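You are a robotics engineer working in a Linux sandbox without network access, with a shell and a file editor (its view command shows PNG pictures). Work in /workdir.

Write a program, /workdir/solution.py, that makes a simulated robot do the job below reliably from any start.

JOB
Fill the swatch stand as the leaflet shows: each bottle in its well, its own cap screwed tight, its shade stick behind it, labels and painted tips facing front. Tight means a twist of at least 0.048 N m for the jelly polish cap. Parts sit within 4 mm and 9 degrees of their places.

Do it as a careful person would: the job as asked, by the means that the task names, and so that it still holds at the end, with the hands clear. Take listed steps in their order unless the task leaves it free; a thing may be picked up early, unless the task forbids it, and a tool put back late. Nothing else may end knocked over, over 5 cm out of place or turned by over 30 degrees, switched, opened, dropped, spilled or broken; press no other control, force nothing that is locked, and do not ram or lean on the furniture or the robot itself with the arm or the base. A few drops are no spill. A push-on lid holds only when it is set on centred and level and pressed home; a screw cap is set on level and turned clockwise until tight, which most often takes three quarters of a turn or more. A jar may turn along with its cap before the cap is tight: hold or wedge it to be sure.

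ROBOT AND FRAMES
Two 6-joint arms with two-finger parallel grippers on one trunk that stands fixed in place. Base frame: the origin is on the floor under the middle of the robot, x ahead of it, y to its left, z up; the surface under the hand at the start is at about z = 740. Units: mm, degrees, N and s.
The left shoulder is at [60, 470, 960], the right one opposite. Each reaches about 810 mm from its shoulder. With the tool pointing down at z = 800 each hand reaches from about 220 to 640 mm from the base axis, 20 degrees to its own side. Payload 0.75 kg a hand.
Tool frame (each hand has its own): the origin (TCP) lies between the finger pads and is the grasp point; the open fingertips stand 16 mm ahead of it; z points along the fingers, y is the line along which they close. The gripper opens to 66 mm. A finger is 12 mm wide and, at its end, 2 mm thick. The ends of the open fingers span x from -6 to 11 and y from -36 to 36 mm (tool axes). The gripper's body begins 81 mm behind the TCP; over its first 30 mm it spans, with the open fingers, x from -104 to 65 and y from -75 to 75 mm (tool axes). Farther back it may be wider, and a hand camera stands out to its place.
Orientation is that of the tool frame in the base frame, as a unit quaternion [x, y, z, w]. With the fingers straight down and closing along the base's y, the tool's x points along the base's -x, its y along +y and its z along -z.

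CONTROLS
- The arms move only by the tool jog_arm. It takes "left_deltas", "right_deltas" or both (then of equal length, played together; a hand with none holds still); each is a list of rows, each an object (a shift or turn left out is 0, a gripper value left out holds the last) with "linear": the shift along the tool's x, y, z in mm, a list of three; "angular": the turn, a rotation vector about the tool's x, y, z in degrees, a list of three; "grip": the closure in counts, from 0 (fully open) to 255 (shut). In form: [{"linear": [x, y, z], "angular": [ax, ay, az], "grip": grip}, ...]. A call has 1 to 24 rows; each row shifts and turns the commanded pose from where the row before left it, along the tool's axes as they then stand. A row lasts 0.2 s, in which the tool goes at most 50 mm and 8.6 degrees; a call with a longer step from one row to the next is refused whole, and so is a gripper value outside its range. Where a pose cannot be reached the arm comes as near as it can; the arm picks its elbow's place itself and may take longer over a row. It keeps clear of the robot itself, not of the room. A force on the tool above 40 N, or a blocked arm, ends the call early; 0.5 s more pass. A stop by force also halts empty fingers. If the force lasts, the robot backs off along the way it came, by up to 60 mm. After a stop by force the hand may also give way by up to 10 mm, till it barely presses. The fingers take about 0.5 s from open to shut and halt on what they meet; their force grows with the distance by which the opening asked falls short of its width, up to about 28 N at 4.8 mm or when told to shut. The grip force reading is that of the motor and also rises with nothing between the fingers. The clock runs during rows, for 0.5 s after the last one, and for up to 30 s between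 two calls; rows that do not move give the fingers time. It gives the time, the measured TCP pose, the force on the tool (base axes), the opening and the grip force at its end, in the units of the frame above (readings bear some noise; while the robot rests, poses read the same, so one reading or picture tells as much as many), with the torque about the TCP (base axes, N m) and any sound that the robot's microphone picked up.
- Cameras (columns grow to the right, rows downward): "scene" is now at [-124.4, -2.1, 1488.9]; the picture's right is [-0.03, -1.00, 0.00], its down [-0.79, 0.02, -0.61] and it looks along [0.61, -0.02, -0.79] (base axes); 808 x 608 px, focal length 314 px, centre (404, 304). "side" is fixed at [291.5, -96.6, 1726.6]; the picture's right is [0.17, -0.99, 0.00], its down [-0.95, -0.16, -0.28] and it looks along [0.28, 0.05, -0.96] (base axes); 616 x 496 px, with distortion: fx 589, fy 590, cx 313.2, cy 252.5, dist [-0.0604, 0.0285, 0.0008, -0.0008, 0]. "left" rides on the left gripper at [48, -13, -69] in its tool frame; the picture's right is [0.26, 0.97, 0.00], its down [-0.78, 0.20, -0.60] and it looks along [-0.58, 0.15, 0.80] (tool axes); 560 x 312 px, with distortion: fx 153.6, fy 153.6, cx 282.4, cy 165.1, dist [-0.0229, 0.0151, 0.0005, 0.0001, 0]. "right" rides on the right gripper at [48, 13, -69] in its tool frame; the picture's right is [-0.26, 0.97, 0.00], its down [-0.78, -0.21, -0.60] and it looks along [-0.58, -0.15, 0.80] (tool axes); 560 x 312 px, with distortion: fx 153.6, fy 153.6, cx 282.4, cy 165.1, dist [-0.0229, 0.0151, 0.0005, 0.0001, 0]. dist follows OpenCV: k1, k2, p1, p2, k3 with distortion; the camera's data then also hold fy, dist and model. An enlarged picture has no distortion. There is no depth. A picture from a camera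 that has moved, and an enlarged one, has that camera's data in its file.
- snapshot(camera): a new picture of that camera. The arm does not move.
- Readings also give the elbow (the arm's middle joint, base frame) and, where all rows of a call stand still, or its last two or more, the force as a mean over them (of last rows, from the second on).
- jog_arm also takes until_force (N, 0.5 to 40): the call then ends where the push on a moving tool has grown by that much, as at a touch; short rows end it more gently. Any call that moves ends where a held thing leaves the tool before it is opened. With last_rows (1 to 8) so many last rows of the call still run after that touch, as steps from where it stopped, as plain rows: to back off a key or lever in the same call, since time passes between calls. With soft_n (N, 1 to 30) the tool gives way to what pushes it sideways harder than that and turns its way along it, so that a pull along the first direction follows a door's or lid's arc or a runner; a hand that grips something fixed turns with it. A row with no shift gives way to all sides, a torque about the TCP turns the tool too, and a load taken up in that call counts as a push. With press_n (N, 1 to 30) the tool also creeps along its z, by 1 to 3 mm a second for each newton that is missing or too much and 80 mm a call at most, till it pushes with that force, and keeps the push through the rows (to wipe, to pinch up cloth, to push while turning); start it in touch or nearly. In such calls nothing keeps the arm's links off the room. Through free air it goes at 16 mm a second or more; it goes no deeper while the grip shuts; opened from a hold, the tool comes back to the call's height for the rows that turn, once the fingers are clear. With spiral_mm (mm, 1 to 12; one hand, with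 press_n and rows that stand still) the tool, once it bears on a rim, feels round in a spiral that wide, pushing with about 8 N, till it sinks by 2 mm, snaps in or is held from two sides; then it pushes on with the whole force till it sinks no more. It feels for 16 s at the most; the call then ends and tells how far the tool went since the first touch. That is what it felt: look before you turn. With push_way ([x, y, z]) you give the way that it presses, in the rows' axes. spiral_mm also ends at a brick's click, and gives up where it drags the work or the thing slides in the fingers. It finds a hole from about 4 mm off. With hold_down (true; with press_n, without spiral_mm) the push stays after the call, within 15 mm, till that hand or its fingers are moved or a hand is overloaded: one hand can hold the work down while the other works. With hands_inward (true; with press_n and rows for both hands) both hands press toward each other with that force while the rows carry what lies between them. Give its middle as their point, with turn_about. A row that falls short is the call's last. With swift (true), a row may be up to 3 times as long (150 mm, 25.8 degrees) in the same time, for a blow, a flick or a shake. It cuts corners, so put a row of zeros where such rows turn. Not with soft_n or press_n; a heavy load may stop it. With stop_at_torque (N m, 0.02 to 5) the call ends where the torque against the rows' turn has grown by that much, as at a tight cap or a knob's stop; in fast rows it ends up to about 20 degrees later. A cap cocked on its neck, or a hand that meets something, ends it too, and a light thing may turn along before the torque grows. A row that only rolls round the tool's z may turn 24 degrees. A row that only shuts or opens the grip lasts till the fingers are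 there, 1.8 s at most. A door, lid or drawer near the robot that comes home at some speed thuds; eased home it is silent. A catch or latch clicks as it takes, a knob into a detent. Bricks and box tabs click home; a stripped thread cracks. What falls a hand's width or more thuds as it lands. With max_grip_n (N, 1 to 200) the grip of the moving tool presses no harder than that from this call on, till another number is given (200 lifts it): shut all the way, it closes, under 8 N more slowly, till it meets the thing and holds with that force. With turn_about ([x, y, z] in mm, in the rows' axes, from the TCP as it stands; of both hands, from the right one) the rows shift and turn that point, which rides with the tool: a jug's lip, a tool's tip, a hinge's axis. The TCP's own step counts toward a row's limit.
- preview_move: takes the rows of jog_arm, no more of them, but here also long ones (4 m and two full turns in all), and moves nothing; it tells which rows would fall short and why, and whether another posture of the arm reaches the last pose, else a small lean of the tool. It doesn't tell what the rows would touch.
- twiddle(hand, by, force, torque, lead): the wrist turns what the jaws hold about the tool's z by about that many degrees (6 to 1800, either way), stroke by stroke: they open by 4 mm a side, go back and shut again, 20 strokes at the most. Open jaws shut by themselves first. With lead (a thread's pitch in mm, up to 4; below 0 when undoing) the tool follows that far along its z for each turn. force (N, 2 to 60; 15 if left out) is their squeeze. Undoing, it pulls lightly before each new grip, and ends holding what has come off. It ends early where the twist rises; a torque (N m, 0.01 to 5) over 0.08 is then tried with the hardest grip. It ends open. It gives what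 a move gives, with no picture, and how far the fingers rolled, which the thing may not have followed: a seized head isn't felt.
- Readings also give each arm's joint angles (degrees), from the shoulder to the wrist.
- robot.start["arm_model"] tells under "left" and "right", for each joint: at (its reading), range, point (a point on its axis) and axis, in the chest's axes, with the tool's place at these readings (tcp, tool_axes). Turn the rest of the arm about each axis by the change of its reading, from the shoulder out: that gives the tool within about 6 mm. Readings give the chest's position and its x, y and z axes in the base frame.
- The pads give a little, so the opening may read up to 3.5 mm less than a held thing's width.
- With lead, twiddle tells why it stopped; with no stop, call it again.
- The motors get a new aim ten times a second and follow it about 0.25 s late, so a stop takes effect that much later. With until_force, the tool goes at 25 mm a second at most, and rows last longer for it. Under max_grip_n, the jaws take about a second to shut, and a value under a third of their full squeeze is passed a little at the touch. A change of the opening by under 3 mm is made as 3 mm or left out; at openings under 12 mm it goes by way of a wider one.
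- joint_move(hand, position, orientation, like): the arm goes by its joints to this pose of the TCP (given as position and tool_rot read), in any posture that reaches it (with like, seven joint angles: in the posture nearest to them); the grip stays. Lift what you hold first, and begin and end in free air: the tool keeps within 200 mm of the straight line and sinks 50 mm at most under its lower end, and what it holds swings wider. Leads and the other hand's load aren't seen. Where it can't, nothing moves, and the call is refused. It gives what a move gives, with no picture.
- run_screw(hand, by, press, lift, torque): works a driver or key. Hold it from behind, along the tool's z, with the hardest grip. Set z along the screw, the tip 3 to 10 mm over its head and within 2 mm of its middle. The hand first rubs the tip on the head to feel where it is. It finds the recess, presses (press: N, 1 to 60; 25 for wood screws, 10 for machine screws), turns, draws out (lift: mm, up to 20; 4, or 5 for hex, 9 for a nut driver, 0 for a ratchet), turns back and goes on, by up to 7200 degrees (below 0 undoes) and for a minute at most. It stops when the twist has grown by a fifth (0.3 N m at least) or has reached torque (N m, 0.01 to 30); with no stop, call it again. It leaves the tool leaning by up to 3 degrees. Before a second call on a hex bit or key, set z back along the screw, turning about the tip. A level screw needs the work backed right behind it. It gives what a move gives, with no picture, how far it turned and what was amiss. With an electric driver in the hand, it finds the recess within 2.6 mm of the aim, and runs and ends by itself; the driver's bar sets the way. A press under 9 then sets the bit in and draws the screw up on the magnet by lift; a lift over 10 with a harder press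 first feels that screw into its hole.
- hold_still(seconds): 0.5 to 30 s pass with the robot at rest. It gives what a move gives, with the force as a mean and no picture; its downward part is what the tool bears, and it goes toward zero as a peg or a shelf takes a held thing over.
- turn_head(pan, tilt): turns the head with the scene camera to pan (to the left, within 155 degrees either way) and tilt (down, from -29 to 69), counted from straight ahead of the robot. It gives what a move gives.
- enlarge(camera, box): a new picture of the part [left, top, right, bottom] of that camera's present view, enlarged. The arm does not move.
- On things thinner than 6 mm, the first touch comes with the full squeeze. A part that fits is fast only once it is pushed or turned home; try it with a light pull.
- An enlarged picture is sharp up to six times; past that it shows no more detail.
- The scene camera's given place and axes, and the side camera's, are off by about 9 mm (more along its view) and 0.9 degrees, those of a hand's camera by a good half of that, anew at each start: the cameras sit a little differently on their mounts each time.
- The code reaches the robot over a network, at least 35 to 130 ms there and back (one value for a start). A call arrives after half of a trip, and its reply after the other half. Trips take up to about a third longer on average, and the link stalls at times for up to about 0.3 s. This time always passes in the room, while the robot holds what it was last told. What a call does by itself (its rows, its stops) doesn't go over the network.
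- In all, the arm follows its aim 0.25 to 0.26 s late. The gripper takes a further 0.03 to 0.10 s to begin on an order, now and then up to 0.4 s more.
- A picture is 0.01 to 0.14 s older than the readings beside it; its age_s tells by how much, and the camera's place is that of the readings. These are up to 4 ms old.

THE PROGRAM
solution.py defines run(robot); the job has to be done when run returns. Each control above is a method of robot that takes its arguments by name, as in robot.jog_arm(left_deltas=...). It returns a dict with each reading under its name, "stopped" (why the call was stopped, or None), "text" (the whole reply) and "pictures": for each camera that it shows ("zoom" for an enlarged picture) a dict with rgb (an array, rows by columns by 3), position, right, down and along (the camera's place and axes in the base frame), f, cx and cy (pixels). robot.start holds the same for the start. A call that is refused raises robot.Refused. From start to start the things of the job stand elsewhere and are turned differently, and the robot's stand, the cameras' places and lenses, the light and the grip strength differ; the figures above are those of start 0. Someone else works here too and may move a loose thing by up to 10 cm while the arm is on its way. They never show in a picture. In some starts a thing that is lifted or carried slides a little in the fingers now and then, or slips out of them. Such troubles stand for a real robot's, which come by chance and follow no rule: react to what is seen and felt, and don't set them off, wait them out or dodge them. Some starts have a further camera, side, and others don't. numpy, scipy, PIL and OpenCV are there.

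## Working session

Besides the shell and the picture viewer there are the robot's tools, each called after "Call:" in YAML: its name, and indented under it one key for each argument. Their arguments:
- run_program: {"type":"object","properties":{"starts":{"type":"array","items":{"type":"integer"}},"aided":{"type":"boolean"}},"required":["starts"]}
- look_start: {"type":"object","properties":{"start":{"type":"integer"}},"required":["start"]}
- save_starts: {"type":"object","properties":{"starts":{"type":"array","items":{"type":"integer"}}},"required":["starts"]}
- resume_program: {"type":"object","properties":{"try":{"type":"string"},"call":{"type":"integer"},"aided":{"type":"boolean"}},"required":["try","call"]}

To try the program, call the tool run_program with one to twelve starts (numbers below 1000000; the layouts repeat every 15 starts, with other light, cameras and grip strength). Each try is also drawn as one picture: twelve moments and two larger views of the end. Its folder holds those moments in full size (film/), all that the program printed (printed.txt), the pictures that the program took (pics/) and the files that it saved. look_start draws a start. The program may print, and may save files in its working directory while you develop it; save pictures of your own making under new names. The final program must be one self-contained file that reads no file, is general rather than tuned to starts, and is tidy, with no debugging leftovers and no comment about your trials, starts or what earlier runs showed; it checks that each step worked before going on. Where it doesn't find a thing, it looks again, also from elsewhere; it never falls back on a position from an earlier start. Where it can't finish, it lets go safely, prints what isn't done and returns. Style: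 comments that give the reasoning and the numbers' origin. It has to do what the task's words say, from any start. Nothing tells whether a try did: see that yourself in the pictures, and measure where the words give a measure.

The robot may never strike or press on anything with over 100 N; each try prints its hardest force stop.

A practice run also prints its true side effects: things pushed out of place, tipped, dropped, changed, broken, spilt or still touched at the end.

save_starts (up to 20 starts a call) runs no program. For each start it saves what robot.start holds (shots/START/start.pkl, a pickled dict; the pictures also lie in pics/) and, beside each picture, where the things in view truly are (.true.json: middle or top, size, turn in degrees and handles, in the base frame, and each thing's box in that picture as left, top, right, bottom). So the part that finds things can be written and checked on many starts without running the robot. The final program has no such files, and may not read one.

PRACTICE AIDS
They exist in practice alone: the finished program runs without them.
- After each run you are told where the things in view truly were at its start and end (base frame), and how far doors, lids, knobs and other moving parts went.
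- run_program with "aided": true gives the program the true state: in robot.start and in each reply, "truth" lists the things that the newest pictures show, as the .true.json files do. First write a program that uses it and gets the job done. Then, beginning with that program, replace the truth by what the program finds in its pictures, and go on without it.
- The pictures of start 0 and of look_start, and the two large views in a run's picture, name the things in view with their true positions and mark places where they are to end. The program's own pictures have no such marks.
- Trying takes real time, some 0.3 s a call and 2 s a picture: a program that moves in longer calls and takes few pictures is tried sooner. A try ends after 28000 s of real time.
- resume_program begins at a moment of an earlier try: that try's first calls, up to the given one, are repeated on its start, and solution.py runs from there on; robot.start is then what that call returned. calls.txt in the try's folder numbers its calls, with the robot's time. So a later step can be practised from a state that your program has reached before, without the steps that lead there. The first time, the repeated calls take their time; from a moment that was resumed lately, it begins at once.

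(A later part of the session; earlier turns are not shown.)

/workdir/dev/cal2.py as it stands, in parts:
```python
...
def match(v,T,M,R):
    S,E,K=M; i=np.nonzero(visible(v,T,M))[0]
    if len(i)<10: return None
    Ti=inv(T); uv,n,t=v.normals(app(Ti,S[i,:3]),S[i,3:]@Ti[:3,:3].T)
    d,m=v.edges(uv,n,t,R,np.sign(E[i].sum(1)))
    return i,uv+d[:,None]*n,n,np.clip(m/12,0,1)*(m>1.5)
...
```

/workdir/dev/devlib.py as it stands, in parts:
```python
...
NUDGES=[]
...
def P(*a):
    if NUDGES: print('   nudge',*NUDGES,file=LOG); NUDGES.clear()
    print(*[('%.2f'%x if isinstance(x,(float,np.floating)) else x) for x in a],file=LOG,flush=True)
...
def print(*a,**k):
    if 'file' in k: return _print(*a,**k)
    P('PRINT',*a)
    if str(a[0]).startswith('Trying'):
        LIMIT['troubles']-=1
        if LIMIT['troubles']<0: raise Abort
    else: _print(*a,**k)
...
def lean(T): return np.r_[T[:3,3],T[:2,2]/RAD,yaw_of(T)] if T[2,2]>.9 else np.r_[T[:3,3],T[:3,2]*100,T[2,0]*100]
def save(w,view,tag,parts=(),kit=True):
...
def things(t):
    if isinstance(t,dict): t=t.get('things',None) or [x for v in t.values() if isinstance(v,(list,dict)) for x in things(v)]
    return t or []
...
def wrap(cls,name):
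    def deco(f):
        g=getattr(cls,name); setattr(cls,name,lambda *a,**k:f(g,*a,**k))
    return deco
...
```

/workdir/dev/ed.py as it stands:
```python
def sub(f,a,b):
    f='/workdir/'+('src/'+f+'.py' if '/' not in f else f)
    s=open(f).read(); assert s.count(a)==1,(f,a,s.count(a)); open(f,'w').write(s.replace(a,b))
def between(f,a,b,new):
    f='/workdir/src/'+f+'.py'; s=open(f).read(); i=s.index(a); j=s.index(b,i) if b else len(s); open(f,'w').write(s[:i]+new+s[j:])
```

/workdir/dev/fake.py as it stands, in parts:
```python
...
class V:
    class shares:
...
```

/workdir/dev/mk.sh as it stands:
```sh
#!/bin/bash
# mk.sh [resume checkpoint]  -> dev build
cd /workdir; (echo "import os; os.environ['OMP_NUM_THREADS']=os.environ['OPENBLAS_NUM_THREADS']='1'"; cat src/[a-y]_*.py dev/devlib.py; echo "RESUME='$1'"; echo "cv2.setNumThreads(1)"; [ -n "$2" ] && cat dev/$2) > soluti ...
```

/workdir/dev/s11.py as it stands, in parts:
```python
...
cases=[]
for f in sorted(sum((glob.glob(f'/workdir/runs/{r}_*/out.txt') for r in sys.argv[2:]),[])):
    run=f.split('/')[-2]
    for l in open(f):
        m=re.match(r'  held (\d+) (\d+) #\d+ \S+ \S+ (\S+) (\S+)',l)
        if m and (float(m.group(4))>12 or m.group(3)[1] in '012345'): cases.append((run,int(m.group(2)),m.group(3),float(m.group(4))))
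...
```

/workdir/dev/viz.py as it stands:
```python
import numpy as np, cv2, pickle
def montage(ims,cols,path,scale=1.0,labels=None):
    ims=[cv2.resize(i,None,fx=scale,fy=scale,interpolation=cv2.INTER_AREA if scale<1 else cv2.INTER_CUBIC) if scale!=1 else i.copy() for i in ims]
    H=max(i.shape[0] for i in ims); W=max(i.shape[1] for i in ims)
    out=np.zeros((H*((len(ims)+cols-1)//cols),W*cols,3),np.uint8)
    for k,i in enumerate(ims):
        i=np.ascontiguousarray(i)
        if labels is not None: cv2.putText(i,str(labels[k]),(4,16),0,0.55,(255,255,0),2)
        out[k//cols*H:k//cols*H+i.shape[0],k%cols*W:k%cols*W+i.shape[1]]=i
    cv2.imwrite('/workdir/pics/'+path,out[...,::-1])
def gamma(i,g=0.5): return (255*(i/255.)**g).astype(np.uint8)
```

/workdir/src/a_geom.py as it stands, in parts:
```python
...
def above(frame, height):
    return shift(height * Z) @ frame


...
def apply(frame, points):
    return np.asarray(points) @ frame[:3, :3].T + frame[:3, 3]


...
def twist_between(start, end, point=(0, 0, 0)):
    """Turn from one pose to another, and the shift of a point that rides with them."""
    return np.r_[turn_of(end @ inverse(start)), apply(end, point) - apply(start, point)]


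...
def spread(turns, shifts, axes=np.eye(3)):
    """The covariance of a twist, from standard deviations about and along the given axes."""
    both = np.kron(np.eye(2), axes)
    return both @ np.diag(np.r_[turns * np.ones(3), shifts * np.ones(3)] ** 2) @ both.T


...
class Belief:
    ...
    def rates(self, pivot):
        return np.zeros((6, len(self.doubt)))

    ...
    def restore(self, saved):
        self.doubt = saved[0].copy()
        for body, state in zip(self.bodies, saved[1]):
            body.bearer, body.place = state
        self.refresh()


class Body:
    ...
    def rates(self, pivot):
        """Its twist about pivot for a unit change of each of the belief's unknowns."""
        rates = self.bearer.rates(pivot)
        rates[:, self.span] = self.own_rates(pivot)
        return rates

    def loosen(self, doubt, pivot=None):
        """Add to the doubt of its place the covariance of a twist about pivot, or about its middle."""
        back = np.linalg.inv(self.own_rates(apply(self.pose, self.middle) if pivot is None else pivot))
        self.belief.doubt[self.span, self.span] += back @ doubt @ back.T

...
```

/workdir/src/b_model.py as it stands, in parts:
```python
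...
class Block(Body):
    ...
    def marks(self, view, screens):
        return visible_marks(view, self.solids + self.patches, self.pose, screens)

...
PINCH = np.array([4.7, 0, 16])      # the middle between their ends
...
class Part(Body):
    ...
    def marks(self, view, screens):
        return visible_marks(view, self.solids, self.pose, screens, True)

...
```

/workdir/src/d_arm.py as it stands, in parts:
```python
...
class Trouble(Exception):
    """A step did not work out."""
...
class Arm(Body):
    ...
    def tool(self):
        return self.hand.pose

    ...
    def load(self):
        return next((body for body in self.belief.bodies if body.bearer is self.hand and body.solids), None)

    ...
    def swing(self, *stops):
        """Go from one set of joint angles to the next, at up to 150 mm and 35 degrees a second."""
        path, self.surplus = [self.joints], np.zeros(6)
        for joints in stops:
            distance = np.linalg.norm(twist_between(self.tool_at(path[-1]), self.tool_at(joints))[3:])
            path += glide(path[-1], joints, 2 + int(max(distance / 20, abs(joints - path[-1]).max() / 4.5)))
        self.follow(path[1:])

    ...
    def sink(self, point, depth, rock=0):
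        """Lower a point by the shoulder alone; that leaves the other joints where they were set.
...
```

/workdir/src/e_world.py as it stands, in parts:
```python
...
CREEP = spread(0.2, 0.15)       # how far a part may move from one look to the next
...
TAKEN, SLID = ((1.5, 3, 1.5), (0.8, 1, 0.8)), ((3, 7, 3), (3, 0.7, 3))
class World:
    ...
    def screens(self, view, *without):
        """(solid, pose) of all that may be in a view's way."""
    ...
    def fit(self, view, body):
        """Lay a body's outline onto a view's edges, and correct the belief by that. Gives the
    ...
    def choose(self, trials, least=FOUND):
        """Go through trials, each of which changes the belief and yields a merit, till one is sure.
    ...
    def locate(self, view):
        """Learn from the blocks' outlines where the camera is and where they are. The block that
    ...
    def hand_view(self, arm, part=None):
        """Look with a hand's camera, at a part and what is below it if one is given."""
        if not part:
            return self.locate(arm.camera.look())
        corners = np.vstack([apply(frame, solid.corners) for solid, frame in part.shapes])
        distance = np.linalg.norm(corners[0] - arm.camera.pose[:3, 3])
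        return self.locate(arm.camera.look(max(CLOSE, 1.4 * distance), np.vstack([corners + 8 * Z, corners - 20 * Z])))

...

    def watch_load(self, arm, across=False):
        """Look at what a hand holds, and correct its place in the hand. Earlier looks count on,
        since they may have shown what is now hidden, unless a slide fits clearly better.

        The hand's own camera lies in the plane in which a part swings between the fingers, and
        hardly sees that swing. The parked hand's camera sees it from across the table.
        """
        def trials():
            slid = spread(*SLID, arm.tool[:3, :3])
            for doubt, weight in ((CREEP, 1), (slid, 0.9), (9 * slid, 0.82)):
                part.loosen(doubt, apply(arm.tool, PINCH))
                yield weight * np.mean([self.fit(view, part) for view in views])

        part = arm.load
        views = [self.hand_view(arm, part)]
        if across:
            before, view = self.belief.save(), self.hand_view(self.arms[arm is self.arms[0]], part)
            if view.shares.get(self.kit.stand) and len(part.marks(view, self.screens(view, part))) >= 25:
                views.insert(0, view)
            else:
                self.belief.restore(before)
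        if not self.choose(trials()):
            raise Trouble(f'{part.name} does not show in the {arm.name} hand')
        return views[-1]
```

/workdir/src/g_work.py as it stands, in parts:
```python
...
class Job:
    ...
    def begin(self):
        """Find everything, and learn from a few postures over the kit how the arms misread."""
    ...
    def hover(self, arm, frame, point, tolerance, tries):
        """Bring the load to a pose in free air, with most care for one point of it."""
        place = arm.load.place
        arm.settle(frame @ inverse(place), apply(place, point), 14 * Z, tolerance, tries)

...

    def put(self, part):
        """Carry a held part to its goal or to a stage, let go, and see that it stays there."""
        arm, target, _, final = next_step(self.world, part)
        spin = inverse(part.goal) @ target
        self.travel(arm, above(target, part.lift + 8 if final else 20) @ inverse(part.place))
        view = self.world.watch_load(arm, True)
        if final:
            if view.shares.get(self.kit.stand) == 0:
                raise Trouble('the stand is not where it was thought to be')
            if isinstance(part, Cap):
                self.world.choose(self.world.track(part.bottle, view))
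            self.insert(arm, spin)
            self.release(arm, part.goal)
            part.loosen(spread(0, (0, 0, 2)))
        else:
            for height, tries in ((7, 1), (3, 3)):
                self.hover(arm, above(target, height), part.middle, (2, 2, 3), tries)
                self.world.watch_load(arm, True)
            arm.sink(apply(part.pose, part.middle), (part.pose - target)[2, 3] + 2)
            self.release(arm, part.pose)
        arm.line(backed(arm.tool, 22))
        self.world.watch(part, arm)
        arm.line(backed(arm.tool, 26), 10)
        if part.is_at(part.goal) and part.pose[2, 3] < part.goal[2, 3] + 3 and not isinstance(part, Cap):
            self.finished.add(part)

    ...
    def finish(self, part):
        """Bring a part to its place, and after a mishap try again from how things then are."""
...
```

View /workdir/pics/a.png

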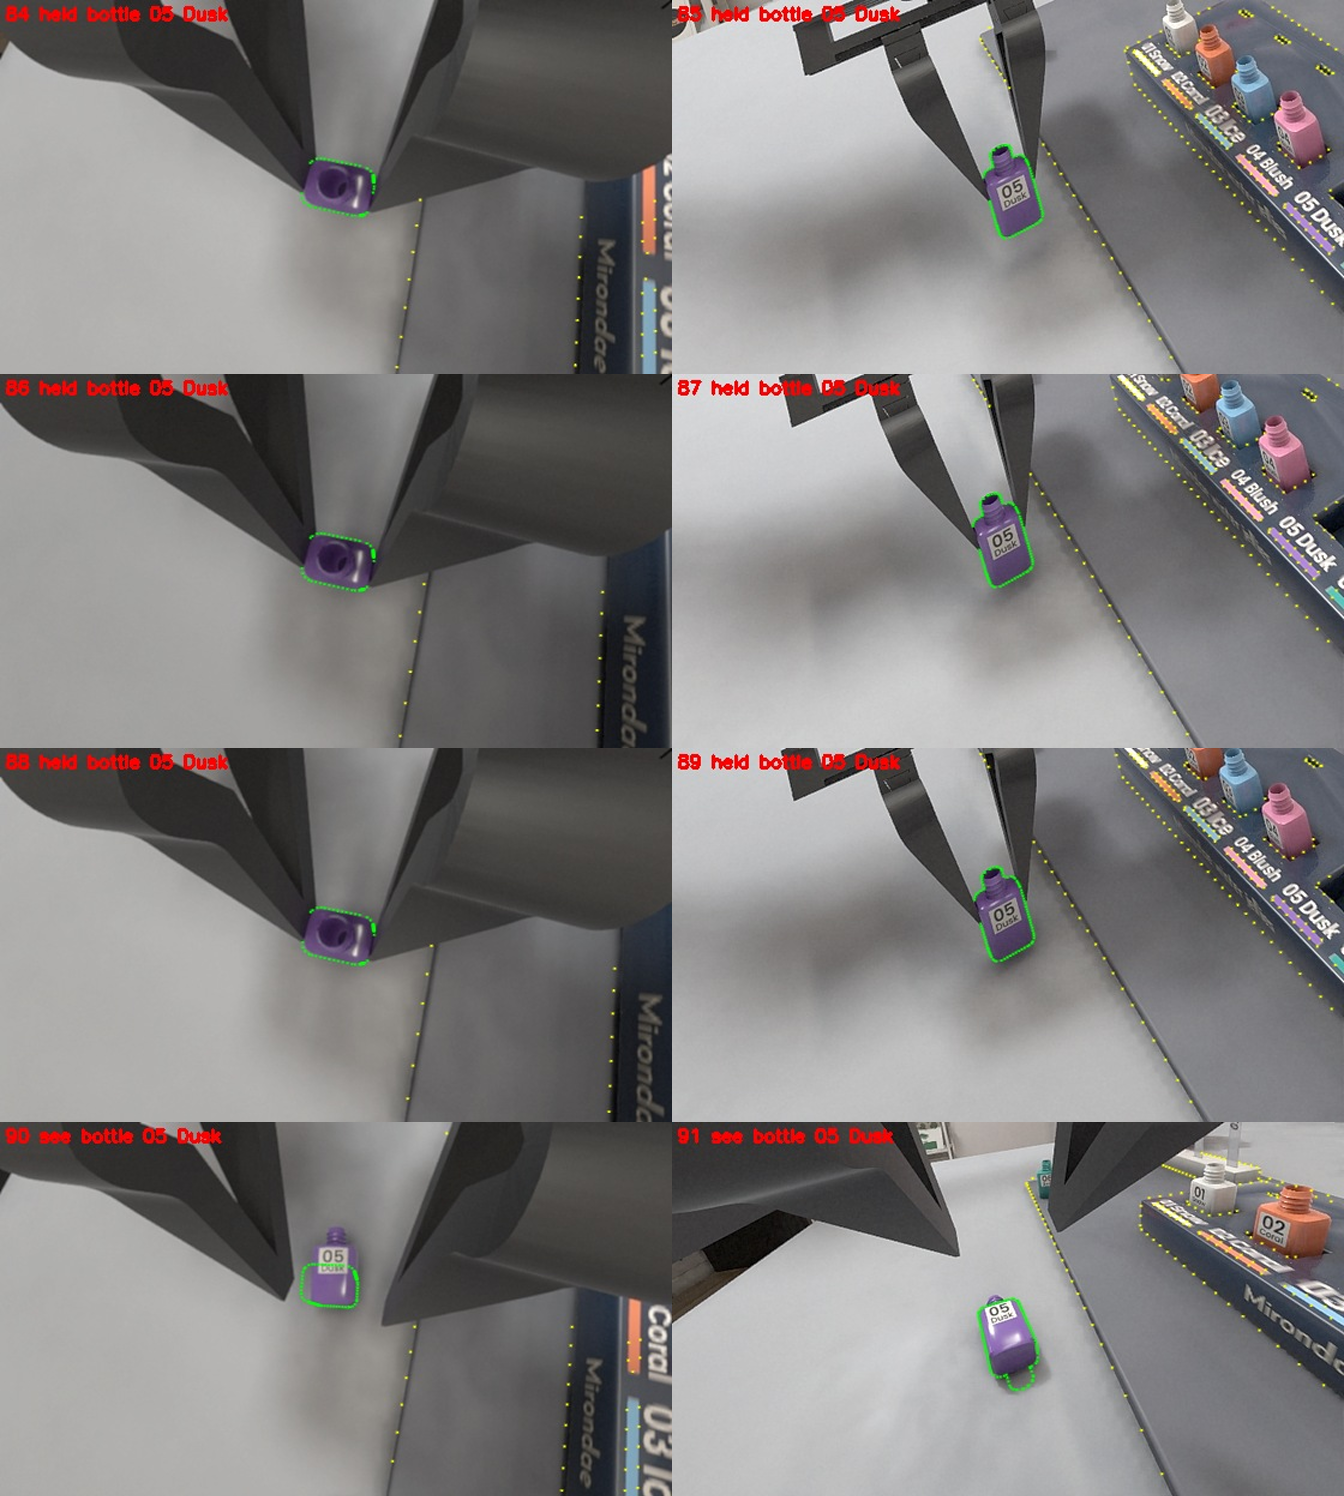

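```bash
cd /workdir; cat dev/x9.py | head -30; cat > dev/x11.py <<'E'
def work(self):
    self.begin()
    part=self.world.parts[4]
    rel=Job.release
    def release(j,arm,frame):
        P('before release',lean(arm.load.pose), R[0].last['left_force'])
        j.world.watch_load(arm,True)
        P([t for t in things(R[0].truth) if 'bottle' in t['name'] and abs(t['centre'][0]-450)<60])
        rel(j,arm,frame)
        j.world.hand_view(j.arms[1],part)
        P([t for t in things(R[0].truth) if 'bottle' in t['name'] and abs(t['centre'][0]-450)<60])
    Job.release=release
    self.put(part)
Job.work=work
E
dev/mk.sh 041_start300013/ck228.pkl x11.py; sed -n 225,246p runs/041_start300013/calls.txt | cut -c1-200
```

```text
def quick(j):
    j.begin(); P_=j.world.parts
    for s in ((0,2) if K%2 else (4,0)):
        for part in P_[s::6]: j.finish(part)
Job.work=quick
Job.tighten=lambda j,cap: j.finished.add(cap)
225 418.0 s enlarge
226 419.4 s jog_arm
227 422.0 s jog_arm
228 422.1 s enlarge
229 428.1 s jog_arm
230 433.5 s jog_arm
231 436.4 s jog_arm
232 436.4 s enlarge
233 436.7 s enlarge
234 439.6 s jog_arm
235 439.7 s enlarge
236 439.8 s enlarge
237 442.9 s jog_arm
238 443.0 s enlarge
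239 443.1 s enlarge
240 444.9 s jog_arm
241 445.9 s jog_arm
242 447.7 s jog_arm
243 447.8 s enlarge
244 449.7 s jog_arm
245 455.4 s jog_arm
246 460.8 s jog_arm
```

Call:
resume_program:
  try: "041_start300013"
  call: 228
  aided: true

```text
start 300013: the program ran to its end; ended at 451 s after 19 calls; force stops 0; side effects: none; picture: runs/042_start300013/film.png
truly, at the start (base frame, mm): jelly polish bottle middle [573.0, 187.0, 768.0], turned -90.0 degrees; shade stick middle [666.0, -243.0, 800.0], turned -90.0 degrees; jelly polish bottle middle [523.0, 142.0, 768.0], turned -90.0 degrees; shade stick middle [666.0, 190.0, 800.0], turned -90.0 degrees; jelly polish bottle middle [573.0, 232.0, 768.0], turned -90.0 degrees; shade stick middle [666.0, -329.0, 800.0], turned -90.0 degrees; jelly polish bottle middle [523.0, 232.0, 768.0], turned -90.0 degrees; shade stick middle [666.0, 233.0, 800.0], turned -90.0 degrees; jelly polish bottle middle [588.0, 147.0, 768.0], turned 129.0 degrees; shade stick middle [666.0, 147.0, 800.0], turned -90.0 degrees; jelly polish bottle middle [504.0, 192.0, 768.0], turned -15.0 degrees; shade stick middle [666.0, -286.0, 800.0], turned -90.0 degrees; jelly polish cap middle [523.0, -328.0, 782.0], turned -90.0 degrees; jelly polish cap middle [573.0, -283.0, 782.0], turned -90.0 degrees; jelly polish cap middle [523.0, -238.0, 782.0], turned -90.0 degrees; jelly polish cap middle [573.0, -328.0, 782.0], turned -90.0 degrees
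truly, at the end (base frame, mm): jelly polish bottle middle [584.0, 67.0, 779.0], turned -90.0 degrees; shade stick middle [665.0, -243.0, 800.0], turned -90.0 degrees; jelly polish bottle middle [585.0, 20.0, 779.0], turned -90.0 degrees; shade stick middle [665.0, 190.0, 800.0], turned -90.0 degrees; jelly polish bottle middle [584.0, -26.0, 779.0], turned -92.0 degrees; shade stick middle [665.0, -329.0, 800.0], turned -90.0 degrees; jelly polish bottle middle [584.0, -72.0, 779.0], turned -91.0 degrees; shade stick middle [665.0, 233.0, 800.0], turned -90.0 degrees; jelly polish bottle middle [451.0, 2.0, 760.0], turned 1.0 degrees; shade stick middle [665.0, 147.0, 800.0], turned -90.0 degrees; jelly polish bottle middle [504.0, 192.0, 768.0], turned -15.0 degrees; shade stick middle [665.0, -286.0, 800.0], turned -90.0 degrees; jelly polish cap middle [523.0, -328.0, 782.0], turned -90.0 degrees; jelly polish cap middle [573.0, -283.0, 782.0], turned -90.0 degrees; jelly polish cap middle [523.0, -238.0, 782.0], turned -90.0 degrees; jelly polish cap middle [573.0, -328.0, 782.0], turned -90.0 degrees
Not done: bottle 05 Dusk, bottle 06 Reef, cap 01 Snow, cap 02 Coral, cap 03 Ice, cap 04 Blush, cap 05 Dusk, cap 06 Reef, stick 01 Snow, stick 02 Coral, stick 03 Ice, stick 04 Blush, stick 05 Dusk, stick 06 Reef
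```

```bash
cd /workdir; cut -c1-500 runs/042_start300013/out.txt; cat runs/042_start300013/calls.txt | tail -22
```

```text
PUT bottle 05 Dusk  #228 clock 0 real 406 cpu 1 stand [ 0.  -0.7 -0. ]
 plan left tilt 23 res 31 elbow 62 [-130.   49.  -32.    0.    0.   90.]  cpu 0.2
  held 0 1 #233 .9... 6.0 98... 7.5 0.94/0.79 d [ 0.4 -0.1 -1.   0.3  4.5 -3.2] at [-128.2   51.4  -14.6    0.4    0.8   88.5] TRUE-est [-0.4 -1.7  4.6] y-1.0 t2
   nudge (0.2 0.8 0)
  held 2 3 #236 ..... 0.0 98... 1.0 0.95/0.84 d [ 0.1 -0.1 -0.2  0.   0.4 -0.2] at [-129.8   50.1  -24.7   -0.2   -0.1   89.7] TRUE-est [-0.6 -2.1  4.7] y1.0 t2
   nudge (-0.3 -0.2 2)
  held 4 5 #239 ..... 0.0 98... 0.8 0.99/0.86 d [ 0.1 -0.1 -0.1  0.   0.3 -0.3] at [-130.3   49.1  -27.5   -0.2   -0.1   90. ] TRUE-est [-1.2 -2.   4.5] y1.0 t2
before release [-131.7   50.3  -34.4    0.2   -0.7   90.1] [-3.1, 2.9, 0.4]
  held 6 7 #242 ..... 0.0 98... 0.8 0.99/0.87 d [-0.  -0.1 -0.2  0.1  0.3 -0.2] at [-131.6   50.5  -34.6    0.2   -0.7   90. ] TRUE-est [-0.9 -2.3  4.6] y1.0 t3
[{'name': 'jelly polish bottle', 'centre': [451.0, 0.0, 762.0], 'size': [22.0, 16.0, 40.0], 'yaw': 1.0, 'tilt': 3, 'foot_top_z': [741.0, 783.0]}, {'name': 'jelly polish bottle', 'centre': [504.0, 192.0, 768.0], 'size': [22.0, 16.0, 40.0], 'yaw': -15.0, 'tilt': 0, 'foot_top_z': [748.0, 788.0]}]
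  glance 8 89... 0.7
[{'name': 'jelly polish bottle', 'centre': [451.0, 2.0, 760.0], 'size': [22.0, 16.0, 40.0], 'yaw': 1.0, 'tilt': 0, 'foot_top_z': [740.0, 780.0]}, {'name': 'jelly polish bottle', 'centre': [504.0, 192.0, 768.0], 'size': [22.0, 16.0, 40.0], 'yaw': -15.0, 'tilt': 0, 'foot_top_z': [748.0, 788.0]}]
  see 9 #246 .9... 0.9 0.66/0.66 d [ 0.1  0.   1.7 -0.7  2.  -0.1] at [-132.4   52.1  -32.1    0.    -0.1   91.9] TRUE-est [-0.1 -2.1  0.1] y1.0 t0
PRINT Not done: bottle 05 Dusk, bottle 06 Reef, cap 01 Snow, cap 02 Coral, cap 03 Ice, cap 04 Blush, cap 05 Dusk, cap 06 Reef, stick 01 Snow, stick 02 Coral, stick 03 Ice, stick 04 Blush, stick 05 Dusk, stick 06 Reef
END #247 clock 451 real 431 cpu 3 pics 10
226 419.4 s jog_arm
227 422.0 s jog_arm
228 422.1 s enlarge
229 428.4 s jog_arm
230 433.8 s jog_arm
231 436.6 s jog_arm
232 436.7 s enlarge
233 436.9 s enlarge
234 440.1 s jog_arm
235 440.2 s enlarge
236 440.4 s enlarge
237 443.3 s jog_arm
238 443.4 s enlarge
239 443.5 s enlarge
240 445.4 s jog_arm
241 445.5 s enlarge
242 445.6 s enlarge
243 447.2 s jog_arm
244 447.3 s enlarge
245 449.3 s jog_arm
246 449.4 s enlarge
247 451.2 s jog_arm
```

```bash
cd /workdir/dev; cat > s12.py <<'E'
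from lib import *
import re
cv2.setNumThreads(1)
cases=[]
for f in sorted(sum((glob.glob(f'/workdir/runs/{r}_*/out.txt') for r in sys.argv[2:]),[])):
    run=f.split('/')[-2]
    for l in open(f):
        m=re.match(r'  held (\d+) (\d+) #\d+ \S+ \S+ (\S+) (\S+)',l)
        if m and float(m.group(4))>1.5: cases.append((run,int(m.group(2)),m.group(3),float(m.group(4))))
n_all=0; w=None; S=[]
for run,n,sh,tw in cases[int(sys.argv[1])::2]:
    w,v=load(run,n,w); arm=w.arms[v.camera.name=='right']; T=v.pose; s=w.belief.save()
    r=v.camera.rates(T[:3,3])-w.kit.mat.rates(T[:3,3]); sd=np.sqrt(np.diag(r@w.belief.doubt@r.T))[0]
    if sd<1: continue
    out=''; Ts=[]; st=[]
    for k in (0,1):
        w.belief.restore(s); arm.hand.loosen(spread(2.9,8.7)*k); w.locate(v); Ts.append(v.pose); st.append(v.shares.get(w.kit.stand,-1))
        out+=' %s %s'%(''.join('%d'%min(9,v.shares[b]*10) if b in v.shares else '.' for b in w.kit.loose),str(twist_between(T,v.pose).round().astype(int)).replace('  ',' '))
    n_all+=1; S.append(st)
    if np.linalg.norm(twist_between(*Ts)[3:])>6 or min(st)<0.65: print(run[-6:],n,arm.name[0],sh,out,flush=True)
print(n_all,np.mean(S,0),np.percentile(S,[2,5,10,25,50],axis=0).T)
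E
export OMP_NUM_THREADS=1 OPENBLAS_NUM_THREADS=1; (timeout 550 python s12.py 0 040 041 > /tmp/a0.txt 2>&1 & timeout 550 python s12.py 1 040 041 > /tmp/a1.txt 2>&1; wait); cat /tmp/a0.txt /tmp/a1.txt
```

```text
rt1038 332 r 96...  96... [ 0 0 0 -1 5 -4] 07... [ 1 -1  0 -3  9 -18]
rt1047 361 l 966.0  966.0 [-1 1 0 2 1 -3] 967.0 [-1 1 0 2 2 -4]
300000 350 r 96...  96... [ 0 2 0 3 5 -2] 97... [ 0 0 0 -3 8 -6]
300002 340 r 96...  96... [ 0 1 0 0 4 -3] 96... [ 0 1 0 2 6 -1]
300005 332 r 96...  96... [ 0 1 0 1 3 -1] 96... [ 0 1 0 0 5 -2]
300006 337 r 96...  96... [0 1 0 2 4 0] 97... [0 1 0 1 7 0]
300007 326 r 96...  96... [ 1 2 0 6 3 -1] 97... [ 0 1 0 -1 5 -3]
300009 49 l 04..0  04..0 [ 0 -1  0 -13  6  1] 97..5 [-2 2 0 6 -3 -3]
300009 347 r 97...  97... [ 0 0 0 -1 6 -3] 07... [ 1 -1  0 -6  8 -20]
300009 371 r 97...  97... [ 0 0 0 -3 5 -5] 96... [0 1 0 1 6 0]
114 [0.78 0.79] [[0.63 0.66 0.68 0.72 0.79]
 [0.64 0.68 0.7  0.74 0.79]]
rt1038 356 r 97...  97... [ 0 1 0 -2 4 -3] 67... [ 1 0 0 -3 5 -9]
rt1047 349 r 78.0.  78.0. [ 0 0 0 -1 6 -7] 58.0. [ 1  0  0 -1  8 -14]
rt1047 374 r 68...  68... [ 0 0 0 -2 6 -8] 08... [ 1 -1  0 -4  8 -19]
rt1047 385 l 968.4  968.4 [-1 1 0 0 -3 -2] 968.4 [-1 1 0 1 -3 -2]
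rt1049 333 r 98.0.  98.0. [ 0 1 0 1 2 -3] 58.0. [ 1  0  0 -1  8 -16]
300000 326 r 97...  97... [0 2 0 5 7 3] 48... [ 1  0  0 -4  8 -16]
300001 327 r 97...  97... [ 0 1 0 2 3 -1] 96... [ 0 0 0 -8 0 10]
300002 94 l 947.5  947.5 [-3 1 0 3 22 -5] 979.6 [-3 1 0 3 -4 -6]
300005 309 r 96...  96... [0 1 0 2 6 0] 67... [-1 3 -1 7 2 9]
300008 113 l 957.5  957.5 [-2 1 0 3 19 -1] 988.7 [-2 1 0 3 -4 -5]
300010 314 r 96...  96... [ 0 1 0 2 4 -3] 97... [ 0 -2  0 -16  2  2]
300011 332 r 96...  96... [ 0 1 0 0 5 -5] 96... [ 0 -1  0 -12  4 -3]
127 [0.8  0.81] [[0.63 0.66 0.69 0.76 0.81]
 [0.65 0.68 0.7  0.77 0.81]]
```

```bash
cd /workdir/runs; cat 04[01]_*/out.txt | grep -E "^  held [0-9]+ [0-9]+ #" | awk '{print substr($7,2,1)}' | sort | uniq -c; grep -E "^  held [0-9]+ [0-9]+ #" 04[01]_*/out.txt | awk '{ d=substr($8,2,1); if (d ~ /[0-5.]/) print }' | cut -c1-170 | head -40
```

```text
      4 4
     12 5
    158 6
    645 7
    588 8
     16 9
040_start1048/out.txt:  held 347 348 #1141 98..6 1.7 756.4 14.6 0.40/0.92/0.76/0.69/0.85/0.55 d [-0.5 -0.1  0.1  1.8 -0.   0.9] at [ 42.3 -23.1  17.    0.7   0.2  -0.9] 
041_start300002/out.txt:  held 93 94 #254 976.4 1.2 947.5 21.4 0.00/0.53/0.34/0.40/0.68/0.16 d [ 0.1 -0.  -0.  -1.   0.6  0.5] at [ -2.8 -66.3  24.    0.2  -0.5  -0. ] 
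041_start300005/out.txt:  held 355 356 #1150 999.7 1.2 959.5 1.7 0.60/0.63/0.80/0.71/0.57/0.51 d [-0.   1.5 -2.9 -1.1  0.4  0.3] at [  40.6 -115.7   16.8    1.8   -0.1   
041_start300005/out.txt:  held 357 358 #1153 989.6 0.4 958.4 0.2 0.84/0.66/0.90/0.67/0.57/0.46 d [-0.1 -0.1 -0.6  0.4  0.   0.2] at [  42.8 -114.1    4.2    0.3    0.2   
041_start300005/out.txt:  held 359 360 #1159 969.5 0.3 959.0 0.4 0.84/0.43/0.73/0.61/0.78/0.61 d [-0.3 -0.1 -0.5  0.4 -0.3 -0.2] at [  42.8 -115.6   -3.9    0.4    0.6   
041_start300006/out.txt:  held 362 363 #1166 969.6 0.4 959.5 1.2 0.80/0.48/0.79/0.48/0.55/0.55 d [-0.1 -0.2 -0.2  0.5 -0.2  0.2] at [  43.9 -116.2   -3.4    0.6    0.3   
041_start300008/out.txt:  held 112 113 #286 975.5 1.0 957.5 18.3 0.01/0.53/0.74/0.19/0.71/0.21 d [-0.6 -0.2 -0.1  4.7 -0.5 -9.5] at [  5.6 -68.5  14.2  -0.    0.6  -0.2] 
041_start300008/out.txt:  held 114 115 #289 986.4 0.5 958.5 0.7 0.59/0.17/0.65/0.15/0.72/0.18 d [-0.1  0.1  0.1 -0.1 -0.1 -0. ] at [  1.6 -66.8   5.8   0.5  -0.2   0.2] 
041_start300009/out.txt:  held 48 49 #137 .7..9 1.1 04..0 14.3 0.00/0.61/0.20/0.39/0.67/0.09 d [-0.1 -0.1  0.2 -1.   0.2 -0.4] at [-2.4 26.  24.6 -0.2 -0.3  0.6] 
041_start300009/out.txt:  held 53 54 #151 .7..8 1.6 04..0 0.7 0.00/0.61/0.20/0.41/0.61/0.09 d [-0.5  0.1  0.1 -1.3 -0.8 -0.9] at [-3.7 23.2 22.2  0.4  0.4  0.4] 
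041_start300009/out.txt:  held 58 59 #166 .77.9 1.4 450.0 2.7 0.08/0.59/0.22/0.35/0.78/0.15 d [  3.7  -2.3   2.    7.6   0.4 -27.7] at [-59.7 -70.  -31.2  -2.   -3.8   2.
041_start300009/out.txt:  held 60 61 #169 .77.7 0.5 450.0 0.6 0.62/0.12/0.67/0.02/0.72/0.02 d [ 0.8 -0.3  0.3  0.4 -0.1 -0.1] at [-66.5 -70.7 -17.2  -0.1  -1.1   0.3] 
041_start300009/out.txt:  held 62 63 #172 .76.7 0.1 450.0 0.3 0.62/0.12/0.67/0.04/0.73/0.08 d [-0.  -0.1  0.   0.3  0.  -0.1] at [-66.2 -72.2 -21.4  -0.    0.1  -0.1] 
041_start300009/out.txt:  held 72 73 #202 979.9 1.4 745.5 16.8 0.10/0.88/0.56/0.21/0.74/0.14 d [-0.7 -0.7  0.3  0.8 -1.3 -0.1] at [-67.4 -12.6  -5.3   1.3   0.5  77. ] 
041_start300011/out.txt:  held 356 357 #1162 979.6 0.3 958.5 0.2 0.87/0.84 d [-0.2 -0.1 -1.1  0.2 -0.4 -0.1] at [  42.5 -114.7    4.2    0.3    0.3   -1.5] 
041_start300011/out.txt:  held 358 359 #1167 969.5 0.3 957.6 0.3 0.68/0.77/0.90/0.78/0.65/0.82 d [-0.6 -2.  -0.1  2.  -0.6  0.7] at [  44.7 -116.    -4.3   -1.2    0.6   
```

```bash
cd /workdir/runs; python - <<'E'
import glob,re,numpy as np
rows=[]
for f in sorted(glob.glob('04[01]_*/out.txt')+glob.glob('039_*/out.txt')):
    for l in open(f):
        if l.startswith(('PUT','TAKE')): cur=''.join(l.split()[1:3])
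        m=re.match(r'  held (\d+) (\d+) #\d+ \S+ \S+ (\S+) (\S+) (\S+)',l)
        if m:
            s=np.array(m.group(5).split('/'),float)
            if len(s)%2: continue
            s=s.reshape(-1,2); k=(s.mean(1)*[1,.9,.82][:len(s)]).argmax()
            rows.append((s[k,1],s[k,0],f[:16],m.group(1),cur,m.group(3),m.group(5)))
rows.sort()
for r in rows[:22]: print(*r)
print(); rows.sort(key=lambda r:r[1])
for r in rows[:14]: print(*r)
print(len(rows))
E
```

```text
0.09 0.67 041_start300009/ 48 bottle03 04..0 0.00/0.61/0.20/0.39/0.67/0.09
0.12 0.62 041_start300009/ 60 bottle03 450.0 0.62/0.12/0.67/0.02/0.72/0.02
0.12 0.62 041_start300009/ 62 bottle03 450.0 0.62/0.12/0.67/0.04/0.73/0.08
0.15 0.78 041_start300009/ 58 bottle03 450.0 0.08/0.59/0.22/0.35/0.78/0.15
0.16 0.68 041_start300002/ 93 bottle05 947.5 0.00/0.53/0.34/0.40/0.68/0.16
0.17 0.59 041_start300008/ 114 bottle05 958.5 0.59/0.17/0.65/0.15/0.72/0.18
0.19 0.74 041_start300008/ 112 bottle05 957.5 0.01/0.53/0.74/0.19/0.71/0.21
0.2 0.87 041_start300010/ 89 bottle05 97... 0.67/0.20/0.87/0.20/0.89/0.19
0.26 0.89 041_start300010/ 87 bottle05 97... 0.72/0.31/0.89/0.26/0.93/0.19
0.3 0.89 041_start300001/ 43 bottle03 97... 0.89/0.30/0.93/0.29/0.94/0.31
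0.3 0.89 041_start300006/ 120 bottle06 989.7 0.89/0.30/0.91/0.30/0.91/0.41
0.31 0.7 039_start1025/ou 49 bottle03 94..7 0.04/0.65/0.70/0.31/0.76/0.32
0.32 0.69 040_start1038/ou 86 bottle05 98... 0.69/0.32/0.71/0.33/0.74/0.35
0.36 0.89 041_start300001/ 41 bottle03 97.0. 0.89/0.36/0.89/0.37/0.89/0.35
0.38 0.99 039_start1032/ou 105 bottle05 97.0. 0.99/0.38/0.99/0.39/0.97/0.37
0.39 0.64 039_start1025/ou 119 bottle06 779.7 0.64/0.39/0.73/0.39/0.78/0.41
0.39 0.64 041_start300011/ 112 bottle06 87... 0.64/0.39/0.68/0.35/0.65/0.41
0.39 0.81 041_start300004/ 90 bottle05 97.0. 0.81/0.39/0.94/0.38/0.94/0.38
0.4 0.78 041_start300005/ 42 bottle03 97.6. 0.78/0.40/0.78/0.39/0.80/0.42
0.4 0.93 040_start1047/ou 104 bottle05 88... 0.93/0.40/0.98/0.38/0.99/0.40
0.41 0.71 039_start1034/ou 98 bottle05 98... 0.71/0.41/0.74/0.36/0.77/0.36
0.41 0.98 041_start300011/ 32 bottle02 98.7. 0.69/0.34/0.98/0.41/0.95/0.47

0.61 0.0 041_start300009/ 53 bottle03 04..0 0.00/0.61/0.20/0.41/0.61/0.09
0.77 0.04 039_start1024/ou 335 stick05 86... 0.04/0.77/0.21/0.64/0.16/0.41
0.67 0.09 039_start1029/ou 122 bottle06 989.7 0.03/0.28/0.09/0.67/0.03/0.72
0.88 0.1 041_start300009/ 72 bottle03 745.5 0.10/0.88/0.56/0.21/0.74/0.14
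0.81 0.13 039_start1024/ou 333 stick05 96... 0.13/0.81/0.29/0.57/0.51/0.25
0.89 0.21 039_start1033/ou 324 stick03 866.5 0.21/0.89/0.29/0.62/0.60/0.48
0.95 0.26 039_start1032/ou 518 stick04 95..0 0.26/0.95/0.81/0.51/0.80/0.57
0.98 0.26 039_start1032/ou 516 stick04 85..5 0.26/0.98/0.70/0.26/0.77/0.46
0.83 0.35 040_start1038/ou 97 bottle05 976.4 0.35/0.83/0.38/0.75/0.00/0.68
0.92 0.4 040_start1048/ou 347 stick04 756.4 0.40/0.92/0.76/0.69/0.85/0.55
0.62 0.42 040_start1047/ou 139 bottle06 985.0 0.42/0.62/0.39/0.54/0.41/0.71
0.86 0.42 039_start1024/ou 337 stick05 97... 0.42/0.86/0.48/0.48/0.12/0.50
0.58 0.43 041_start300006/ 86 bottle05 97... 0.43/0.58/0.42/0.52/0.43/0.53
0.58 0.44 041_start300006/ 84 bottle05 97... 0.44/0.58/0.43/0.52/0.43/0.54
2237
```

```bash
cd /workdir; rm -rf src_old041; cp -r src src_old041; cd dev; cat > /tmp/e.py <<'E'
from ed import *
between('e_world','    def watch_load(self','',r'''    def views_across(self, arm, part):
        """The view that a parked hand has of a part, if enough of that and of the stand shows in it."""
        before, view = self.belief.save(), self.hand_view(arm, part)
        if view.shares.get(self.kit.stand, 0) < 0.6:    # the hand may be farther off than was thought
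            self.belief.restore(before)
            arm.hand.loosen(spread(3, 10))
            self.locate(view)
        if view.shares.get(self.kit.stand, 0) > 0.5 and len(part.marks(view, self.screens(view, part))) >= 25:
            return [view]
        self.belief.restore(before)
        return []

    def watch_load(self, arm, across=False):
        """Look at what a hand holds, and correct its place in the hand. Earlier looks count on,
        since they may have shown what is now hidden, unless a slide fits clearly better.

        The hand's own camera lies in the plane in which a part swings between the fingers, and
        hardly sees that swing. The parked hand's camera sees it from across the table.
        """
        def trials():
            slid = spread(*SLID, arm.tool[:3, :3])
            for doubt, weight in ((CREEP, 1), (slid, 0.9), (9 * slid, 0.82)):
                part.loosen(doubt, apply(arm.tool, PINCH))
                yield weight * np.mean([self.fit(view, part) for view in others + [own]])

        part = arm.load
        own = self.hand_view(arm, part)
        others = self.views_across(self.arms[arm is self.arms[0]], part) if across else []
        if not self.choose(trials()):
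            raise Trouble(f'{part.name} does not show in the {arm.name} hand')
        return own
''')
sub('g_work','''            for height, tries in ((7, 1), (3, 3)):
                self.hover(arm, above(target, height), part.middle, (2, 2, 3), tries)
                self.world.watch_load(arm, True)
            arm.sink(apply(part.pose, part.middle), (part.pose - target)[2, 3] + 2)
            self.release(arm, part.pose)
''','''            self.land(arm, target)
            self.release(arm, part.pose)
''')
sub('g_work','''    def put(self, part):
''','''    def land(self, arm, frame):
        """Bring the load down on a stage. Far from the stand its height is known only to some mm, and
        a bottle let go from there may topple, so that is lowered on till it is felt to stop."""
        part = arm.load
        for height, tries in ((7, 1), (3, 3)):
            self.hover(arm, above(frame, height), part.middle, (2, 2, 3), tries)
            self.world.watch_load(arm, True)
        for depth in (2, 6, 10) if isinstance(part, Bottle) else (2,):
            arm.sink(apply(part.pose, part.middle), (part.pose - frame)[2, 3] + depth)
            if (part.pose - frame)[2, 3] + depth > 1.5:
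                break

    def put(self, part):
''')
E
PYTHONPATH=. python /tmp/e.py; cat >> devlib.py <<'E'
@wrap(Job,'land')
def _(g,j,arm,T):
    JOB[0].landing=T; g(j,arm,T); JOB[0].landing=None
    if arm.load.name[0]=='b': j.world.watch_load(arm,True)
@wrap(Arm,'sink')
def _(g,arm,pt,depth,rock=0):
    g(arm,pt,depth,rock); T=getattr(JOB[0],'landing',None)
    if T is not None: NUDGES.append('L%.1f>%.1f'%(depth,(arm.load.pose-T)[2,3]))
E
cat > x11.py <<'E'
def work(self):
    self.begin()
    for part in self.world.parts[4:6]: self.finish(part)
Job.work=work
E
./mk.sh 041_start300013/ck228.pkl x11.py
```

```text
(no output)
```

Call:
resume_program:
  try: "041_start300013"
  call: 228
  aided: true

```text
start 300013: the program ran to its end; ended at 635 s after 112 calls; force stops 0; side effects: none; picture: runs/043_start300013/film.png
truly, at the start (base frame, mm): jelly polish bottle middle [573.0, 187.0, 768.0], turned -90.0 degrees; shade stick middle [666.0, -243.0, 800.0], turned -90.0 degrees; jelly polish bottle middle [523.0, 142.0, 768.0], turned -90.0 degrees; shade stick middle [666.0, 190.0, 800.0], turned -90.0 degrees; jelly polish bottle middle [573.0, 232.0, 768.0], turned -90.0 degrees; shade stick middle [666.0, -329.0, 800.0], turned -90.0 degrees; jelly polish bottle middle [523.0, 232.0, 768.0], turned -90.0 degrees; shade stick middle [666.0, 233.0, 800.0], turned -90.0 degrees; jelly polish bottle middle [588.0, 147.0, 768.0], turned 129.0 degrees; shade stick middle [666.0, 147.0, 800.0], turned -90.0 degrees; jelly polish bottle middle [504.0, 192.0, 768.0], turned -15.0 degrees; shade stick middle [666.0, -286.0, 800.0], turned -90.0 degrees; jelly polish cap middle [523.0, -328.0, 782.0], turned -90.0 degrees;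 jelly polish cap middle [573.0, -283.0, 782.0], turned -90.0 degrees; jelly polish cap middle [523.0, -238.0, 782.0], turned -90.0 degrees; jelly polish cap middle [573.0, -328.0, 782.0], turned -90.0 degrees
truly, at the end (base frame, mm): jelly polish bottle middle [584.0, 67.0, 779.0], turned -91.0 degrees; shade stick middle [665.0, -243.0, 800.0], turned -90.0 degrees; jelly polish bottle middle [585.0, 20.0, 779.0], turned -90.0 degrees; shade stick middle [665.0, 190.0, 800.0], turned -90.0 degrees; jelly polish bottle middle [584.0, -26.0, 779.0], turned -92.0 degrees; shade stick middle [665.0, -329.0, 800.0], turned -90.0 degrees; jelly polish bottle middle [584.0, -72.0, 779.0], turned -91.0 degrees; shade stick middle [665.0, 233.0, 800.0], turned -90.0 degrees; jelly polish bottle middle [584.0, -117.0, 779.0], turned -91.0 degrees; shade stick middle [665.0, 147.0, 800.0], turned -90.0 degrees; jelly polish bottle middle [584.0, -163.0, 779.0], turned -93.0 degrees; shade stick middle [665.0, -286.0, 800.0], turned -90.0 degrees; jelly polish cap middle [523.0, -328.0, 782.0], turned -90.0 degrees; jelly polish cap middle [573.0, -283.0, 782.0], turned -90.0 degrees; jelly polish cap middle [523.0, -238.0, 782.0], turned -90.0 degrees; jelly polish cap middle [573.0, -328.0, 782.0], turned -90.0 degrees
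Not done: cap 01 Snow, cap 02 Coral, cap 03 Ice, cap 04 Blush, cap 05 Dusk, cap 06 Reef, stick 01 Snow, stick 02 Coral, stick 03 Ice, stick 04 Blush, stick 05 Dusk, stick 06 Reef
```

```bash
cd /workdir; grep -B2 -A3 " L[0-9]" runs/043_start300013/out.txt | cut -c1-220
```

```text
   nudge (-0.3 -0.1 1)
  held 4 5 #239 ..... 0.0 98... 1.0 0.93/0.87 d [ 0.1 -0.1 -0.2  0.1  0.3 -0.2] at [-130.2   49.1  -28.    -0.    -0.    90. ] TRUE-est [-0.3 -2.1  5. ] y1.0 t2
   nudge L6.0>1.8
  held 6 7 #242 ..... 0.0 98... 0.8 0.95/0.88 d [ 0.  -0.  -0.2  0.2  0.3 -0.2] at [-130.3   49.   -30.4   -0.    -0.1   89.9] TRUE-est [-1.2 -1.9  4.4] y1.0 t2
  see 8 #245 99... 1.0 0.68/0.70 d [ 0.   0.   1.   0.2 -0.7 -0.1] at [-130.1   48.2  -32.1    0.    -0.    90.9] TRUE-est [-0.4 -1.2  0.1] y0.0 t0
TAKE bottle 05 Dusk  #246 clock 451 real 47 cpu 3 stand [-0.8 -0.6 -0.2]
--
   nudge (0.0 0.3 0)
  held 30 31 #302 997.. 0.2 98... 0.7 0.90/0.71 d [ 0.1  0.  -0.3  0.2  0.2 -0.2] at [-129.7   49.2  -29.    -0.3   -0.    89.4] TRUE-est [-0.7  0.8  2. ] y-4.0 t1
   nudge L5.0>0.7
  held 32 33 #305 997.. 0.3 98... 0.6 0.93/0.65/0.94/0.60/0.91/0.61 d [-0.  -0.  -0.3 -0.   0.1  0.2] at [-129.7   49.9  -31.1   -0.3   -0.2   89. ] TRUE-est [-0.7  0.1  2.1] y-4.0 t1
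  see 34 #308 986.. 0.3 0.53/0.52 d [-0.  -0.1  4.3 -3.8  1.7 -0.2] at [-133.6   51.5  -32.2   -0.1   -0.    93.3] TRUE-est [ 0.2 -1.5  0.2] y-6.0 t0
TAKE bottle 06 Reef  #309 clock 570 real 227 cpu 20 stand [-1.  -0.6 -0.4]
```

```bash
cd /workdir/dev; cat > /tmp/e.py <<'E'
from ed import *
between('g_work','    def land(self','    def put(self',r'''    def land(self, arm, frame):
        """Bring the load down on a stage. Its height there is known only to some mm, and the shoulder
        may stick 4 mm short; a bottle let go from there may topple, so that is pressed down lightly."""
        part = arm.load
        for height, tries in ((7, 1), (3, 3)):
            self.hover(arm, above(frame, height), part.middle, (2, 2, 3), tries)
            self.world.watch_load(arm, True)
        arm.sink(apply(part.pose, part.middle), (part.pose - frame)[2, 3] + (8 if isinstance(part, Bottle) else 2))

''')
E
PYTHONPATH=. python /tmp/e.py; cat > x11.py <<'E'
def work(self):
    self.begin()
    for part in self.world.parts[:6]: self.finish(part)
Job.work=work
E
./mk.sh "" x11.py
```

```text
(no output)
```

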